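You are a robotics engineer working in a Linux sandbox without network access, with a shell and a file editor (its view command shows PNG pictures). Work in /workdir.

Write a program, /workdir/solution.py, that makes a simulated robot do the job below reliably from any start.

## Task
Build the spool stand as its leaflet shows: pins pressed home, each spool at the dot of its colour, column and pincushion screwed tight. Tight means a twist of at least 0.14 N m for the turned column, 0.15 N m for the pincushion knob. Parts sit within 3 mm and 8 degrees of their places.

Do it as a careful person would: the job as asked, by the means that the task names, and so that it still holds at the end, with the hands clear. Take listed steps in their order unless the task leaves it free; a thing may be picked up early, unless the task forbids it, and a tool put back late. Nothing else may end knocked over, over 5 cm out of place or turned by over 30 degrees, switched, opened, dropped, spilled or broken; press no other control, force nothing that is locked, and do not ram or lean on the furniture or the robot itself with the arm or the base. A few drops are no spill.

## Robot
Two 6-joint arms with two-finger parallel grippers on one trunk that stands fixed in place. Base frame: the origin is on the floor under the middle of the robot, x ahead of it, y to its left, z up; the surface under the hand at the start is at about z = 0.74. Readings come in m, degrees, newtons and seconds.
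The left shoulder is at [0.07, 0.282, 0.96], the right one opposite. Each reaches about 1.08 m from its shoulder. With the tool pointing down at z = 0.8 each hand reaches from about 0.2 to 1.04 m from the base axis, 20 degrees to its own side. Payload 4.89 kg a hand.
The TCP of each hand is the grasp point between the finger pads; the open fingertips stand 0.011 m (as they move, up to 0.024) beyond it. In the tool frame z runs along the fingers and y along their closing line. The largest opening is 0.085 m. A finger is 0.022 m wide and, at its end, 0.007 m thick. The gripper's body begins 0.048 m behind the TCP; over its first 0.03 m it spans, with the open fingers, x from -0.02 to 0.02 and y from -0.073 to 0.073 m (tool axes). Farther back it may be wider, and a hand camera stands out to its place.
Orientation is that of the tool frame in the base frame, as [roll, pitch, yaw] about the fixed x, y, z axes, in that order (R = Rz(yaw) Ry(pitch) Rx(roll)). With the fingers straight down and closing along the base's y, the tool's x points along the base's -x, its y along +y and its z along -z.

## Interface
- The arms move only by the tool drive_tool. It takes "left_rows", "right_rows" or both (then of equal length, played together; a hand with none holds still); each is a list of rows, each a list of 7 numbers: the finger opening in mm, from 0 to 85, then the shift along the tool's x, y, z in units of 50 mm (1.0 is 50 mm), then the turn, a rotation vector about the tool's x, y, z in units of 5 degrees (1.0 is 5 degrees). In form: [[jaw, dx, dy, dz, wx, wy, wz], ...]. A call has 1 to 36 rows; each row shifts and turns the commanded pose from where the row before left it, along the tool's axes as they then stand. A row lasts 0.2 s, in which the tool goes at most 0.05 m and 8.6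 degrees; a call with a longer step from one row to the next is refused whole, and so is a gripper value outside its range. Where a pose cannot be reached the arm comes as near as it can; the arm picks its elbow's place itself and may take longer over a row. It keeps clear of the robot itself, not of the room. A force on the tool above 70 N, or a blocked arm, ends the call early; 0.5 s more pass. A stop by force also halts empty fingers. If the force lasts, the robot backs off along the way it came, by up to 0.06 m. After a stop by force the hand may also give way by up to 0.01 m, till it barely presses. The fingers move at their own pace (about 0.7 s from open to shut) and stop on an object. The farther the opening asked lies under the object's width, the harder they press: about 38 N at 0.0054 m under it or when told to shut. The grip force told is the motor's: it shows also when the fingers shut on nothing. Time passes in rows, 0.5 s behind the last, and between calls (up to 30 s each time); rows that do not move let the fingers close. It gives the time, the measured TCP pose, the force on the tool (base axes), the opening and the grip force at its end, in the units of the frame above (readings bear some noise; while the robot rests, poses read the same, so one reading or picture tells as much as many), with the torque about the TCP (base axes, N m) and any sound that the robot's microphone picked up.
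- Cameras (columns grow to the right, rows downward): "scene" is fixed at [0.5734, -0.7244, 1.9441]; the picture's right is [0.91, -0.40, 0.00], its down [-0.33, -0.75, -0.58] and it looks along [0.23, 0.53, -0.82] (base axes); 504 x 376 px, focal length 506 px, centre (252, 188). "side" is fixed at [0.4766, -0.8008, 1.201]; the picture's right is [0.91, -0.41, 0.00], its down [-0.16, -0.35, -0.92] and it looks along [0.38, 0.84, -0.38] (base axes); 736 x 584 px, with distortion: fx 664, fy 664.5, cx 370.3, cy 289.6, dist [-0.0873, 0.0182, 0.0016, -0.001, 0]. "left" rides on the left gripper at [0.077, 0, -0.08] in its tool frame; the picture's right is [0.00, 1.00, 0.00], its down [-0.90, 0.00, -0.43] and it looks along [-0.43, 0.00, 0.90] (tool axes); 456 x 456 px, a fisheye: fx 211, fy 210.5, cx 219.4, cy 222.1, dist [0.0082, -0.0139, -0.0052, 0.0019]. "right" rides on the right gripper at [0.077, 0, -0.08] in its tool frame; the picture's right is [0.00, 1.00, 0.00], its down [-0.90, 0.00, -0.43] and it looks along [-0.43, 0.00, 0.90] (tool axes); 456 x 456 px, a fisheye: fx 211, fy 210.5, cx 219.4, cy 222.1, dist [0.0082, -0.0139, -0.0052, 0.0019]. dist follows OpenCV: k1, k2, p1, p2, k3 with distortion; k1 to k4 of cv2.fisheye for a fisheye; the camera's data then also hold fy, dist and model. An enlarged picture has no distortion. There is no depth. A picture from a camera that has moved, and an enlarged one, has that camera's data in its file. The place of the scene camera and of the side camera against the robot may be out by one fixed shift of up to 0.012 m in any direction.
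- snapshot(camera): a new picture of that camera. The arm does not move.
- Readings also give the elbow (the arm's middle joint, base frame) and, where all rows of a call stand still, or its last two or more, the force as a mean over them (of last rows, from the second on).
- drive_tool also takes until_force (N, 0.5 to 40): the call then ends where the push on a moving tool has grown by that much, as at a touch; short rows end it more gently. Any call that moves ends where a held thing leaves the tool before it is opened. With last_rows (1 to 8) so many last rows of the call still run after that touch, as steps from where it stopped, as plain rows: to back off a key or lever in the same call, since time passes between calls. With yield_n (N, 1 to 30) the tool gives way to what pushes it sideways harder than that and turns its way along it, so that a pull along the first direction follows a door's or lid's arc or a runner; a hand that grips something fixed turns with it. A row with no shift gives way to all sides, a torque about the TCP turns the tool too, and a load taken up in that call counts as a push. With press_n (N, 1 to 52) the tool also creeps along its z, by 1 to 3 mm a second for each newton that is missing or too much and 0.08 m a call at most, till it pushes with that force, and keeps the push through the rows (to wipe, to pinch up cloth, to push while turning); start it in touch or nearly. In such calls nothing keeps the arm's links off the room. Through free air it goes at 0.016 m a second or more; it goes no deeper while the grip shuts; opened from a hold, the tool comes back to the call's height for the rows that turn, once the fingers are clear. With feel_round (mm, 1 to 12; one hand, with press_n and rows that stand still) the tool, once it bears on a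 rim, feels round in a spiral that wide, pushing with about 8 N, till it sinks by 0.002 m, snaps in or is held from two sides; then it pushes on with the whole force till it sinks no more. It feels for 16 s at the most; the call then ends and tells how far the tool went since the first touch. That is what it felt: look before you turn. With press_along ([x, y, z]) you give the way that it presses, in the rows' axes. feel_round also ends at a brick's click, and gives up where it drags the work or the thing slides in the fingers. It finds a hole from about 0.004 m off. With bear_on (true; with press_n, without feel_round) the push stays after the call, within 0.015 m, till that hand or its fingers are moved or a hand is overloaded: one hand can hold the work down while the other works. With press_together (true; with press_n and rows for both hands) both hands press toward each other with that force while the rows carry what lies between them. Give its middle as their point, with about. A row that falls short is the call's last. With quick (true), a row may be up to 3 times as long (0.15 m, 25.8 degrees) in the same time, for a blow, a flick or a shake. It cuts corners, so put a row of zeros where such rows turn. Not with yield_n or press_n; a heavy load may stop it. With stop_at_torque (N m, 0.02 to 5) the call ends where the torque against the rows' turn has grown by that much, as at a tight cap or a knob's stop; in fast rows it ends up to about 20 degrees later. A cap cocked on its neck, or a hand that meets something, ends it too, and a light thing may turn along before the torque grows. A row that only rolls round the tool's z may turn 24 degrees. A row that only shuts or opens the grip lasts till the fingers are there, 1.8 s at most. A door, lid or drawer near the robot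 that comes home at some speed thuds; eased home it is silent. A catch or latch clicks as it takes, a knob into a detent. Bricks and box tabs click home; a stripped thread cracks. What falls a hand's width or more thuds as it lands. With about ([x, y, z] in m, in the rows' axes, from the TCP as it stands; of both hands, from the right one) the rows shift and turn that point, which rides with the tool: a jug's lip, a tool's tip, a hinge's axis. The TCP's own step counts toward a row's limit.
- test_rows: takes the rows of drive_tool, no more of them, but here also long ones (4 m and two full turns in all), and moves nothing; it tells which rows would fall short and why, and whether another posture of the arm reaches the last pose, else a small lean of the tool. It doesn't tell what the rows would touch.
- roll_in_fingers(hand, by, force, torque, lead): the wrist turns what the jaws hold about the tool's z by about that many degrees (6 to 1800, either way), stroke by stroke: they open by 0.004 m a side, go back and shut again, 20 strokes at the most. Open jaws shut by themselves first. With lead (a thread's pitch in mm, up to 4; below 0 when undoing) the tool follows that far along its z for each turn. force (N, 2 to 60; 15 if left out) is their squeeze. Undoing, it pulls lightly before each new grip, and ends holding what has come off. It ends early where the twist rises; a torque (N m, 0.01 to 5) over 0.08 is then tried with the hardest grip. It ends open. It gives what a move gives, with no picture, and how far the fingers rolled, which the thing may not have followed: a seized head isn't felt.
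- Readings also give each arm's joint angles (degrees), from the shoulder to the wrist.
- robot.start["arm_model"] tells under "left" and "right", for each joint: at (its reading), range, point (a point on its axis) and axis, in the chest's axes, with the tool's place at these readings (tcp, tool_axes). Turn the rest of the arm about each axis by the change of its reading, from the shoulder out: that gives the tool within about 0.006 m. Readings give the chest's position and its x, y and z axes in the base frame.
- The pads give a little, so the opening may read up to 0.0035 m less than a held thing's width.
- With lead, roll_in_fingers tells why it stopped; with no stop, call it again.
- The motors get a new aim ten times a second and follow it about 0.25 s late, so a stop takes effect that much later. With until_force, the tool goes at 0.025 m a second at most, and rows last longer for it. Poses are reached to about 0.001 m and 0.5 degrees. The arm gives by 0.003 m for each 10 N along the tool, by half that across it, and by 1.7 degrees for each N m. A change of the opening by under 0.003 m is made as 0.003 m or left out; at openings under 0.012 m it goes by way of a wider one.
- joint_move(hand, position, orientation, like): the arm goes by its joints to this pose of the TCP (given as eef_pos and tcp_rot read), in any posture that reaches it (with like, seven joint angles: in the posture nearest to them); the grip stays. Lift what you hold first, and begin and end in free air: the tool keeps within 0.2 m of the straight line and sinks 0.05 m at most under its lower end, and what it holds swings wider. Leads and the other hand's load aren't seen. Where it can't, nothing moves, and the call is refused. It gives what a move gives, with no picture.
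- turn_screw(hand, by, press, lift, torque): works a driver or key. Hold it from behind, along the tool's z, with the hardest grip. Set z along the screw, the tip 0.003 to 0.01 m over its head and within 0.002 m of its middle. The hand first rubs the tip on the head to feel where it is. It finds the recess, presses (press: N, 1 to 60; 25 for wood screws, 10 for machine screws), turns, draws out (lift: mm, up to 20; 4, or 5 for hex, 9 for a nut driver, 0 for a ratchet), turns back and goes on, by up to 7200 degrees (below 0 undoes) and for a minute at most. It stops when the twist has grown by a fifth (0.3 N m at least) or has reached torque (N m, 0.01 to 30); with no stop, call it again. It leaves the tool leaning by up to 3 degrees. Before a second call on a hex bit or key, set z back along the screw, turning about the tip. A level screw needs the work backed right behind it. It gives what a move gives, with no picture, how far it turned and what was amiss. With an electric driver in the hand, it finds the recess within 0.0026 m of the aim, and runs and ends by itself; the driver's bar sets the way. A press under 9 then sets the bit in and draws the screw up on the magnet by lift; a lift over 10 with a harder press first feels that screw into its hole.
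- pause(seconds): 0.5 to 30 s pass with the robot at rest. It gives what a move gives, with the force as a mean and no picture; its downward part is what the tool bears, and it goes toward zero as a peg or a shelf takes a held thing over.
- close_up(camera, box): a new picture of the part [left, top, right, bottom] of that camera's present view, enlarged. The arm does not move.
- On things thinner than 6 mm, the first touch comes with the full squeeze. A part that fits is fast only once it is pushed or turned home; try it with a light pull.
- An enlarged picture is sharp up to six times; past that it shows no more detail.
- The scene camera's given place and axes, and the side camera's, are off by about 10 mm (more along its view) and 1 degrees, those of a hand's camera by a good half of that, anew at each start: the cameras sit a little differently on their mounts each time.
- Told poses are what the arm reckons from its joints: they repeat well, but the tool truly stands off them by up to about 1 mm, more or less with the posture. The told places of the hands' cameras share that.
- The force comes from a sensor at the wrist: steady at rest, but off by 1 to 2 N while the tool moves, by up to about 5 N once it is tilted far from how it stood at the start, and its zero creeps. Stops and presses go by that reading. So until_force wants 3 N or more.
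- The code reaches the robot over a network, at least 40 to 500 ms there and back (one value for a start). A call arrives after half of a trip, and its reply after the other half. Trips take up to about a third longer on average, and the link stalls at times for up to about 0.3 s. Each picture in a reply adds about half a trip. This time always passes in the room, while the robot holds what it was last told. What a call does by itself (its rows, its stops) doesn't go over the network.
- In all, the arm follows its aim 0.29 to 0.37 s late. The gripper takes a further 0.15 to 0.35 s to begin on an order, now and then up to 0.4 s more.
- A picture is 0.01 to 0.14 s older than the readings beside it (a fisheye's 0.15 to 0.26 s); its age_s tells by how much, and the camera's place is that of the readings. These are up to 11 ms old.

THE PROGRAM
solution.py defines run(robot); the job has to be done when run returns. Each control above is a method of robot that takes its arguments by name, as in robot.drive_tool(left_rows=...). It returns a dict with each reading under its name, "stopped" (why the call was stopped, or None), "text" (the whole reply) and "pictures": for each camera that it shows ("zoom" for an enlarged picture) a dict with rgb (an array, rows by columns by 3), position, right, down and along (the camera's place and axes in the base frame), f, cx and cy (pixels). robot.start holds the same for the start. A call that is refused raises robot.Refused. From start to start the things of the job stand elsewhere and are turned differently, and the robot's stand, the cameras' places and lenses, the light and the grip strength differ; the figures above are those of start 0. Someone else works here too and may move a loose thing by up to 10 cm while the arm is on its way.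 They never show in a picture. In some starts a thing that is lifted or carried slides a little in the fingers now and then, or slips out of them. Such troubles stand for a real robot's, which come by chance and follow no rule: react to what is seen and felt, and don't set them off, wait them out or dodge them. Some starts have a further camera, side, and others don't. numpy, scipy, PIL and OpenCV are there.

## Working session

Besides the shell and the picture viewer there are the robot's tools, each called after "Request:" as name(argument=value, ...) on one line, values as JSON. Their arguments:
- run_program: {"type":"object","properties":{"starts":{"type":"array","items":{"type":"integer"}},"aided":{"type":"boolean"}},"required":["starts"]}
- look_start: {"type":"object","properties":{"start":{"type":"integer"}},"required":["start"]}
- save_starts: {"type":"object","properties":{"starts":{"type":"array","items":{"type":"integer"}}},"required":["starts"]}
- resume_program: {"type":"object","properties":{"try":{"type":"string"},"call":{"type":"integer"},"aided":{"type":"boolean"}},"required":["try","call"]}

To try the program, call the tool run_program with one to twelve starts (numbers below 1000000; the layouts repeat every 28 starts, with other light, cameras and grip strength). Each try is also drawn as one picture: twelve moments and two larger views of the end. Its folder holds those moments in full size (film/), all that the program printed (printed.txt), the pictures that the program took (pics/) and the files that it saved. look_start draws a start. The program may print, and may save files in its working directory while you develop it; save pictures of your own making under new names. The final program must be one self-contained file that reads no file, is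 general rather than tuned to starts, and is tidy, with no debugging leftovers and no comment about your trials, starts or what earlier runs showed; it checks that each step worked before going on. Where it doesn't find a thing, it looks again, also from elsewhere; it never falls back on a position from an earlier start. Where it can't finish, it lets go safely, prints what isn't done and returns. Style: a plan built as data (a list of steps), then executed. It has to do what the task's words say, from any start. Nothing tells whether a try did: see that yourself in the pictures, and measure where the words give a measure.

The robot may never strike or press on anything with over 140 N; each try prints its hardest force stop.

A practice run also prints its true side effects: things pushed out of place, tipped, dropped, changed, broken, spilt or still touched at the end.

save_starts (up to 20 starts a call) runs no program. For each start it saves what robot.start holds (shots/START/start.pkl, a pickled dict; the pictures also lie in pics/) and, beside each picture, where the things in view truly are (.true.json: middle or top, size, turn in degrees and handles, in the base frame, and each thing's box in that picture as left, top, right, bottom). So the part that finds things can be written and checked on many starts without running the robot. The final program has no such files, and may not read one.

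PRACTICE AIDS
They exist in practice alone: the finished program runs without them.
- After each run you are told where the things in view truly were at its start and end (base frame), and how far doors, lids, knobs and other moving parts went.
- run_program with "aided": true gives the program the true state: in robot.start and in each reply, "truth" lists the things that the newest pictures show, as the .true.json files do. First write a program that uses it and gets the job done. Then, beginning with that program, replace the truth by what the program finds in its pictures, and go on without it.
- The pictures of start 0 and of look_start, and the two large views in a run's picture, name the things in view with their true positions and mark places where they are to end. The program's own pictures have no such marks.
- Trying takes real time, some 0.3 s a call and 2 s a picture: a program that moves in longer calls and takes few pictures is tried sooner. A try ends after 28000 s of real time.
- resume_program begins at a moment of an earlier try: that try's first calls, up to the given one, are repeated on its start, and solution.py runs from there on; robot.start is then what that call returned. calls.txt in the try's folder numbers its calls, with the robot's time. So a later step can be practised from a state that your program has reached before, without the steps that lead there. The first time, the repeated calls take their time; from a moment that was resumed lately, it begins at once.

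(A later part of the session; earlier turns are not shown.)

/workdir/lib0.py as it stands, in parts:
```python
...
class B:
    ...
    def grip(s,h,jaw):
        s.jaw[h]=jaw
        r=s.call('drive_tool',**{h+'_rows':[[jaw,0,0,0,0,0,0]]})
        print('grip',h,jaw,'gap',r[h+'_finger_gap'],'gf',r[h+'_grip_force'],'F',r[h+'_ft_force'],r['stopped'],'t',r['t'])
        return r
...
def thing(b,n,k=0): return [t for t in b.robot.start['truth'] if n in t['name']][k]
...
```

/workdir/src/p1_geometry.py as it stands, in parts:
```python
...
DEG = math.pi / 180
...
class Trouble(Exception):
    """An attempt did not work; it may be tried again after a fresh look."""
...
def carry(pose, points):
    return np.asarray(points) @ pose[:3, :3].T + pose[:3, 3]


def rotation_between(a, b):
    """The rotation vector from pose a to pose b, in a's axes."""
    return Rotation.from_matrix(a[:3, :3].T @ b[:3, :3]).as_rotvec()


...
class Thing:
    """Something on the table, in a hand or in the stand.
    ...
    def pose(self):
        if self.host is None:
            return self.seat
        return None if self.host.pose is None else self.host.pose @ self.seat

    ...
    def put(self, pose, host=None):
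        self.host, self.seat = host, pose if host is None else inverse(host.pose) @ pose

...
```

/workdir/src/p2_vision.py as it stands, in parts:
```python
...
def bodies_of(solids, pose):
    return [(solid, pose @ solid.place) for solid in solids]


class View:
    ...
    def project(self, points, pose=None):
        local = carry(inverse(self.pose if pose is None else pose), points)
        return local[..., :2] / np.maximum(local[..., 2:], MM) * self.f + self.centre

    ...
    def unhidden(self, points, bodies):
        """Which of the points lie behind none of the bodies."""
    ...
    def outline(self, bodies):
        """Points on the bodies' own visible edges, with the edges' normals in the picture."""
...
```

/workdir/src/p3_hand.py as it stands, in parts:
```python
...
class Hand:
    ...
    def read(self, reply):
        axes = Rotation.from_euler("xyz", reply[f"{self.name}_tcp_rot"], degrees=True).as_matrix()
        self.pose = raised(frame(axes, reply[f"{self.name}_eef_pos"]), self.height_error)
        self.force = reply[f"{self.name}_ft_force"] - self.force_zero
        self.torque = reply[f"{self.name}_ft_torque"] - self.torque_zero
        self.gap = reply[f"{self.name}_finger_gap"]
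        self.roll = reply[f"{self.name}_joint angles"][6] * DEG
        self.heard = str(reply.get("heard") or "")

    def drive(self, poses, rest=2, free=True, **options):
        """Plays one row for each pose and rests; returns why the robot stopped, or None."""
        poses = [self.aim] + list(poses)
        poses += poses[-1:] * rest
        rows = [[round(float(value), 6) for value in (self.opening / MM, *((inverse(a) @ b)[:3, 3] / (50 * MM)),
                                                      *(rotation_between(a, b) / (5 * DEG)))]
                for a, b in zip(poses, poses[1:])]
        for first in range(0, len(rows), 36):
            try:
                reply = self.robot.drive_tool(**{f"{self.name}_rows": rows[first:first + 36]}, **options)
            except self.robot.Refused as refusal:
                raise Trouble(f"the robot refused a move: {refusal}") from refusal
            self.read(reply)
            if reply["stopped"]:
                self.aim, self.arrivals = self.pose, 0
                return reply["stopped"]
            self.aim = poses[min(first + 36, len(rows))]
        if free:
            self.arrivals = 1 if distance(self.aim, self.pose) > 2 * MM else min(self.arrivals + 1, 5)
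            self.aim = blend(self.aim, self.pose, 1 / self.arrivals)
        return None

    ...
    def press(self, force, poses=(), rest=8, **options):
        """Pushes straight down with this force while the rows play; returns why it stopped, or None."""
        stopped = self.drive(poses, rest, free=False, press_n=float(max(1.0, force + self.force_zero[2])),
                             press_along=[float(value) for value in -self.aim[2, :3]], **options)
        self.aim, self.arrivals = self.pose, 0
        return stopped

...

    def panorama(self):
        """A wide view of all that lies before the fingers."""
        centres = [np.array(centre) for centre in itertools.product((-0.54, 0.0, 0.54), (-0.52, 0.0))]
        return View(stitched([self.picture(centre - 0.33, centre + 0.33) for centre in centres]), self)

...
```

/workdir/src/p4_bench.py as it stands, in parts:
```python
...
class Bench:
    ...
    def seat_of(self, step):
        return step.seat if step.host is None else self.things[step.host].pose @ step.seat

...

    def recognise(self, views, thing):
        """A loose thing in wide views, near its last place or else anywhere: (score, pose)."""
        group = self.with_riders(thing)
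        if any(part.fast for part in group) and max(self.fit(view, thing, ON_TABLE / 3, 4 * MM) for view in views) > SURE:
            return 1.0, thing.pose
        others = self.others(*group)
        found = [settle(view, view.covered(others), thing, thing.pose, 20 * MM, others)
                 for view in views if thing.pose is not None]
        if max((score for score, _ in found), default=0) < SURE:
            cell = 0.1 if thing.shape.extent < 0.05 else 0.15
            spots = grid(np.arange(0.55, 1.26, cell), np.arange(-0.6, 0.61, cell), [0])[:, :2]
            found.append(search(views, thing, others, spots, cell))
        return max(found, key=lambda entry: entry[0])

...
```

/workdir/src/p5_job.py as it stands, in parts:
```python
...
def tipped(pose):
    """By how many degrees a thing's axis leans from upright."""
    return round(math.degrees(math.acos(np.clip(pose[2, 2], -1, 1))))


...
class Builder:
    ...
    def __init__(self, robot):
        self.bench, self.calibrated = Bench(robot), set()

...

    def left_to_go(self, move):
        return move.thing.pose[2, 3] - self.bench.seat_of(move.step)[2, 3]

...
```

```bash
cd /workdir; cat > src/devlog.py <<'E'


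# ---------------------------------------------------------------- development logging (not in the final program)
import time as _time, traceback as _tb, pickle as _pickle
np.set_printoptions(precision=1, suppress=True, linewidth=250)
_log = open("log.txt", "w", buffering=1)
_state = dict(call=0, t=0.0, truth=[], pic=0)
def L(*a): print(f"[{_state['call']} {_state['t']:.0f}s]", *a, file=_log)
class _Robot:
    def __init__(s, r): s.r, s.start, s.Refused = r, r.start, r.Refused
    def __getattr__(s, name):
        def call(**k):
            _state['call'] += 1
            r = getattr(s.r, name)(**k)
            _state['t'] = r.get('t', _state['t'])
            if r.get('truth'): _state['truth'] = r['truth']
            if name == 'drive_tool':
                h = 'left' if 'left_rows' in k else 'right'; rows = k[h + '_rows']
                o = {a: (round(b, 2) if isinstance(b, float) else b) for a, b in k.items() if not a.endswith('rows') and a != 'press_along'}
                extra = {a: b for a, b in r.items() if a not in s.start and a not in ('truth',) and 'allow' not in a}
                if o or r['stopped'] or extra or len(rows) <= 3:
                    L(f"    {h[0]} n{len(rows)}", o or '', np.array(r[h + '_eef_pos']) * 1000, 'roll', r[h + '_joint angles'][6], 'F', np.array(r[h + '_ft_force']), 'Tz', r[h + '_ft_torque'][2], 'gap', round(r[h + '_finger_gap'] * 1000, 1), 'gf', r[h + '_grip_force'], (r['stopped'] or '')[:130], extra or '')
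            return r
        return call
def _overlay(view, groups, name):
    k = 2 if view.size.max() < 700 else 1
    im = cv2.resize(view.rgb.astype(np.uint8)[:, :, ::-1], None, fx=k, fy=k, interpolation=cv2.INTER_CUBIC)
    for bodies, colour in groups:
        p, _ = view.outline(bodies); p = p[view.unhidden(p, view.fingers)]
        for q in view.project(p):
            x, y = np.round((q + .5) * k - .5).astype(int)
            if 0 <= y < im.shape[0] and 0 <= x < im.shape[1]: im[y:y + k, x:x + k] = colour
    cv2.imwrite(f"v{_state['call']:04d}_{name.replace(' ', '')}.jpg", im, [cv2.IMWRITE_JPEG_QUALITY, 88])
def _truth(thing):
    key = dict(knob='pincushion', pin='spool pin').get(thing.name.split()[0], thing.name.split()[0] + (' quilt' if 'spool' in thing.name else ''))
    if key == 'bobbin': key = 'full bobbin'
    c = [(np.array(t['centre']) - carry(thing.pose, [0, 0, thing.shape.height / 2])) * 1000 for t in _state['truth'] if key in t['name']]
    return f"truth-est {min(c, key=np.linalg.norm)}" if c else ''
def _wrap(owner, name, before=None, after=None):
    f = getattr(owner, name)
    def g(*a, **k):
        memo = before(*a, **k) if before else None
        r = f(*a, **k)
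        if after: after(r, memo, *a, **k)
        return r
    setattr(owner, name, g)
def _after_fit(r, old, bench, view, thing, *a, **k):
    ref = thing.host.pose if isinstance(thing.host, Hand) else np.eye(4)
    d = ref[:3, :3].T @ (thing.middle - carry(old, thing.shape.middle)) * 1000
    w = ref[:3, :3].T @ old[:3, :3] @ rotation_between(old, thing.pose) / DEG
    L(f"  fit {thing.name}{' in hand' * isinstance(thing.host, Hand)} share {r:.2f} moved {d} turned {w} at {thing.middle * 1000}", _truth(thing))
    _overlay(view, [(bodies_of(thing.shape.solids, thing.pose), (255, 255, 0))], 'fit_' + thing.name)
_wrap(Bench, 'fit', lambda b, v, t, *a, **k: t.pose, _after_fit)
_settle = settle
def settle(view, covered, thing, pose, reach, others):
    score, new = _settle(view, covered, thing, pose, reach, others)
    if view.size.max() < 700:
        t = Thing(thing.name, thing.shape); t.put(new)
        L(f"  settle {thing.name} score {score:.2f} moved {(new - pose)[:3, 3] * 1000} at {t.middle * 1000}", _truth(t))
        _overlay(view, [(bodies_of(thing.shape.solids, new), (255, 255, 0))], 'set_' + thing.name)
    return score, new
_wrap(Bench, 'recognise', None, lambda r, m, b, views, t: L(f"  recognise {t.name} {r[0]:.2f}", '' if r[1] is None else f"{carry(r[1], t.shape.middle) * 1000} tipped {tipped(r[1])}"))
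_wrap(Hand, 'panorama', None, lambda v, m, h: cv2.imwrite(f"v{_state['call']:04d}_pano.jpg", v.rgb.astype(np.uint8)[::-1, ::-1, ::-1]))
_wrap(Bench, 'calibrate', None, lambda r, m, b, h: L('calibrated', h.name, h.lens_error[:3, 3] * 1000, rotation_between(np.eye(4), h.lens_error) / DEG * 10, round(h.height_error * 1000, 2), b.things['base'].pose[:3, 3] * 1000))
_wrap(Builder, 'perform', lambda b, s: L('STEP', s.part))
_wrap(Builder, 'prepare', lambda b: L('PREPARE'))
_wrap(Builder, 'take', lambda b, m: L(' take', m.thing.name, m.hand.name, 'slant', m.grasp.slant, 'for', m.step.joint, b.bench.seat_of(m.step)[:3, 3] * 1000))
_wrap(Builder, 'release', lambda b, m, *a: L(' release', m.thing.name, 'left to go', round(b.left_to_go(m) * 1000, 1)))
_wrap(Builder, 'left_to_go', None, lambda r, m, b, mv: L('      left', round(r * 1000, 1)))
_init = Trouble.__init__
def _trouble(s, *a): L('TROUBLE', *a); _init(s, *a)
Trouble.__init__ = _trouble
_run = run
def run(robot):
    t = _time.time()
    try: _run(_Robot(robot))
    except Exception: L(_tb.format_exc()); print(_tb.format_exc()[-700:])
    L('END real', round(_time.time() - t))
E
cat > build.sh <<'E'
#!/bin/bash
cd /workdir
cat src/p1_geometry.py src/p2_vision.py src/p3_hand.py src/p4_bench.py src/p5_job.py > solution.py
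[ "$1" = final ] || cat src/devlog.py >> solution.py
python -m py_compile solution.py && wc -l solution.py
E
chmod +x build.sh; ./build.sh
```

```text
1564 solution.py
```

Request:
run_program(starts=[20,8,4], aided=true)

```text
start 20: the program ran to its end; ended at 1412 s after 766 calls; force stops 0; side effects: none; picture: runs/010_start20/film.png
truly, at the start (base frame, m): spool stand base middle [0.811, 0.177, 0.758], turned 8.0 degrees; red quilting spool middle [0.753, -0.065, 0.765], turned 147.0 degrees; yellow quilting spool middle [0.88, -0.009, 0.765], turned -71.0 degrees; green quilting spool middle [0.811, -0.193, 0.765], turned 150.0 degrees; blue quilting spool middle [0.74, 0.037, 0.765], turned 165.0 degrees; pink quilting spool middle [0.916, -0.153, 0.765], turned -125.0 degrees; bobbin deck middle [1.018, 0.359, 0.753], turned -115.0 degrees; steel thimble middle [0.864, -0.211, 0.751], turned -105.0 degrees; full bobbin middle [0.862, -0.075, 0.746], turned -156.0 degrees; full bobbin middle [0.955, 0.037, 0.746], turned 25.0 degrees; turned column middle [0.869, 0.306, 0.816], turned 176.0 degrees; pincushion knob middle [0.674, -0.155, 0.759], turned 120.0 degrees; brass spool pin middle [0.802, 0.476, 0.781], turned -176.0 degrees; brass spool pin middle [0.805, 0.436, 0.781], turned -176.0 degrees; brass spool pin middle [0.808, 0.396, 0.781], turned -176.0 degrees; brass spool pin middle [0.81, 0.356, 0.781], turned -176.0 degrees
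truly, at the end (base frame, m): spool stand base middle [0.643, 0.131, 0.758], turned 10.0 degrees; red quilting spool middle [0.753, -0.065, 0.765], turned 147.0 degrees; yellow quilting spool middle [0.88, -0.009, 0.765], turned -71.0 degrees; green quilting spool middle [0.811, -0.193, 0.765], turned 150.0 degrees; blue quilting spool middle [0.74, 0.037, 0.765], turned 165.0 degrees; pink quilting spool middle [0.916, -0.153, 0.765], turned -125.0 degrees; bobbin deck middle [1.018, 0.359, 0.753], turned -115.0 degrees; steel thimble middle [0.864, -0.211, 0.751], turned -105.0 degrees; full bobbin middle [0.862, -0.075, 0.746], turned -156.0 degrees; full bobbin middle [0.955, 0.037, 0.746], turned 25.0 degrees; turned column middle [0.643, 0.131, 0.84], turned 82.0 degrees; pincushion knob middle [0.674, -0.155, 0.759], turned 120.0 degrees; brass spool pin middle [0.802, 0.476, 0.781], turned -177.0 degrees; brass spool pin middle [0.804, 0.436, 0.781], turned -177.0 degrees; brass spool pin middle [0.629, 0.15, 0.767], turned -47.0 degrees; brass spool pin middle [0.696, 0.124, 0.785], turned 101.0 degrees
column: the column is not where it was
pin 1: the pin 1 does not go in
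pin 2: the pin 2 does not go in
pin 3: the pin 3 does not go in
pin 3: the left hand did not arrive: stopped in row 12 (left hand): the held thing left the tool; the commanded pose is now the measured one
pin 3: the pin 3 is nowhere to be seen
pin 3: the pin 3 is nowhere to be seen
pin 3: the pin 3 is nowhere to be seen
pin 3: the pin 3 is nowhere to be seen
Not done: pin 3, pin 4, pin 5, red spool, yellow spool, green spool, blue spool, pink spool, deck, knob, bobbin 1, bobbin 2, thimble

start 8: the program ran to its end; ended at 746 s after 406 calls; force stops 0; side effects: none; picture: runs/010_start8/film.png
truly, at the start (base frame, m): spool stand base middle [0.629, 0.061, 0.758], turned -111.0 degrees; red quilting spool middle [0.824, -0.308, 0.765], turned 12.0 degrees; yellow quilting spool middle [0.853, -0.116, 0.765], turned 15.0 degrees; green quilting spool middle [0.818, -0.399, 0.765], turned -134.0 degrees; blue quilting spool middle [0.786, -0.193, 0.765], turned 170.0 degrees; pink quilting spool middle [0.703, -0.26, 0.765], turned 52.0 degrees; bobbin deck middle [0.877, 0.401, 0.753], turned 68.0 degrees; steel thimble middle [0.82, 0.032, 0.751], turned 133.0 degrees; full bobbin middle [0.913, -0.345, 0.746], turned -111.0 degrees; full bobbin middle [0.759, -0.25, 0.746], turned 111.0 degrees; turned column middle [0.944, 0.074, 0.756], turned 114.0 degrees; pincushion knob middle [0.695, -0.386, 0.759], turned -132.0 degrees; brass spool pin middle [0.803, 0.249, 0.781], turned -170.0 degrees; brass spool pin middle [0.81, 0.21, 0.781], turned -170.0 degrees; brass spool pin middle [0.817, 0.171, 0.781], turned -170.0 degrees; brass spool pin middle [0.824, 0.131, 0.781], turned -170.0 degrees
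truly, at the end (base frame, m): spool stand base middle [0.632, 0.062, 0.758], turned -113.0 degrees; red quilting spool middle [0.824, -0.308, 0.765], turned 12.0 degrees; yellow quilting spool middle [0.853, -0.116, 0.765], turned 15.0 degrees; green quilting spool middle [0.818, -0.399, 0.765], turned -134.0 degrees; blue quilting spool middle [0.786, -0.193, 0.765], turned 170.0 degrees; pink quilting spool middle [0.703, -0.26, 0.765], turned 52.0 degrees; bobbin deck middle [0.877, 0.401, 0.753], turned 68.0 degrees; steel thimble middle [0.82, 0.032, 0.751], turned 133.0 degrees; full bobbin middle [0.913, -0.345, 0.746], turned -111.0 degrees; full bobbin middle [0.759, -0.25, 0.746], turned 111.0 degrees; turned column middle [0.632, 0.062, 0.84], turned -33.0 degrees; pincushion knob middle [0.695, -0.386, 0.759], turned -132.0 degrees; brass spool pin middle [0.803, 0.249, 0.781], turned -170.0 degrees; brass spool pin middle [0.81, 0.21, 0.781], turned -170.0 degrees; brass spool pin middle [0.817, 0.171, 0.781], turned -170.0 degrees; brass spool pin middle [0.824, 0.131, 0.781], turned -170.0 degrees
column: the fingers missed the column
column: the base is not where it was
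column: the column sits 3.2 mm and 0 degrees off
column: the column sits 2.9 mm and 0 degrees off
column: the column sits 3.1 mm and 0 degrees off
column: the column sits 2.5 mm and 0 degrees off
Not done: column, pin 1, pin 2, pin 3, pin 4, pin 5, red spool, yellow spool, green spool, blue spool, pink spool, deck, knob, bobbin 1, bobbin 2, thimble

start 4: the program ran to its end; ended at 506 s after 233 calls; force stops 0; side effects: none; picture: runs/010_start4/film.png
truly, at the start (base frame, m): spool stand base middle [0.681, -0.037, 0.758], turned -26.0 degrees; red quilting spool middle [0.781, -0.41, 0.765], turned -13.0 degrees; yellow quilting spool middle [0.659, -0.22, 0.765], turned 120.0 degrees; green quilting spool middle [0.761, -0.506, 0.765], turned 139.0 degrees; blue quilting spool middle [0.748, -0.211, 0.765], turned -39.0 degrees; pink quilting spool middle [0.695, -0.362, 0.765], turned -160.0 degrees; bobbin deck middle [1.014, 0.336, 0.753], turned -127.0 degrees; steel thimble middle [0.821, -0.117, 0.751], turned -55.0 degrees; full bobbin middle [0.804, -0.262, 0.746], turned -107.0 degrees; full bobbin middle [0.851, 0.003, 0.746], turned -49.0 degrees; turned column middle [0.935, 0.064, 0.756], turned -122.0 degrees; pincushion knob middle [0.911, -0.083, 0.759], turned -105.0 degrees; brass spool pin middle [0.79, 0.305, 0.781], turned 167.0 degrees; brass spool pin middle [0.781, 0.266, 0.781], turned 167.0 degrees; brass spool pin middle [0.772, 0.227, 0.781], turned 167.0 degrees; brass spool pin middle [0.764, 0.188, 0.781], turned 167.0 degrees
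truly, at the end (base frame, m): spool stand base middle [0.689, -0.054, 0.758], turned -25.0 degrees; red quilting spool middle [0.781, -0.41, 0.765], turned -13.0 degrees; yellow quilting spool middle [0.659, -0.22, 0.765], turned 120.0 degrees; green quilting spool middle [0.761, -0.506, 0.765], turned 139.0 degrees; blue quilting spool middle [0.748, -0.211, 0.765], turned -39.0 degrees; pink quilting spool middle [0.695, -0.362, 0.765], turned -160.0 degrees; bobbin deck middle [1.014, 0.336, 0.753], turned -127.0 degrees; steel thimble middle [0.821, -0.117, 0.751], turned -55.0 degrees; full bobbin middle [0.804, -0.262, 0.746], turned -107.0 degrees; full bobbin middle [0.851, 0.003, 0.746], turned -49.0 degrees; turned column middle [0.689, -0.054, 0.843], turned 24.0 degrees; pincushion knob middle [0.911, -0.083, 0.759], turned -105.0 degrees; brass spool pin middle [0.79, 0.305, 0.781], turned 167.0 degrees; brass spool pin middle [0.781, 0.266, 0.781], turned 167.0 degrees; brass spool pin middle [0.772, 0.227, 0.781], turned 167.0 degrees; brass spool pin middle [0.764, 0.188, 0.781], turned 167.0 degrees
column: the column does not get tight
column: the fingers touched something beside the column
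column: the fingers touched something beside the column
column: the fingers touched something beside the column
column: the fingers touched something beside the column
column: the fingers touched something beside the column
Not done: column, pin 1, pin 2, pin 3, pin 4, pin 5, red spool, yellow spool, green spool, blue spool, pink spool, deck, knob, bobbin 1, bobbin 2, thimble
```

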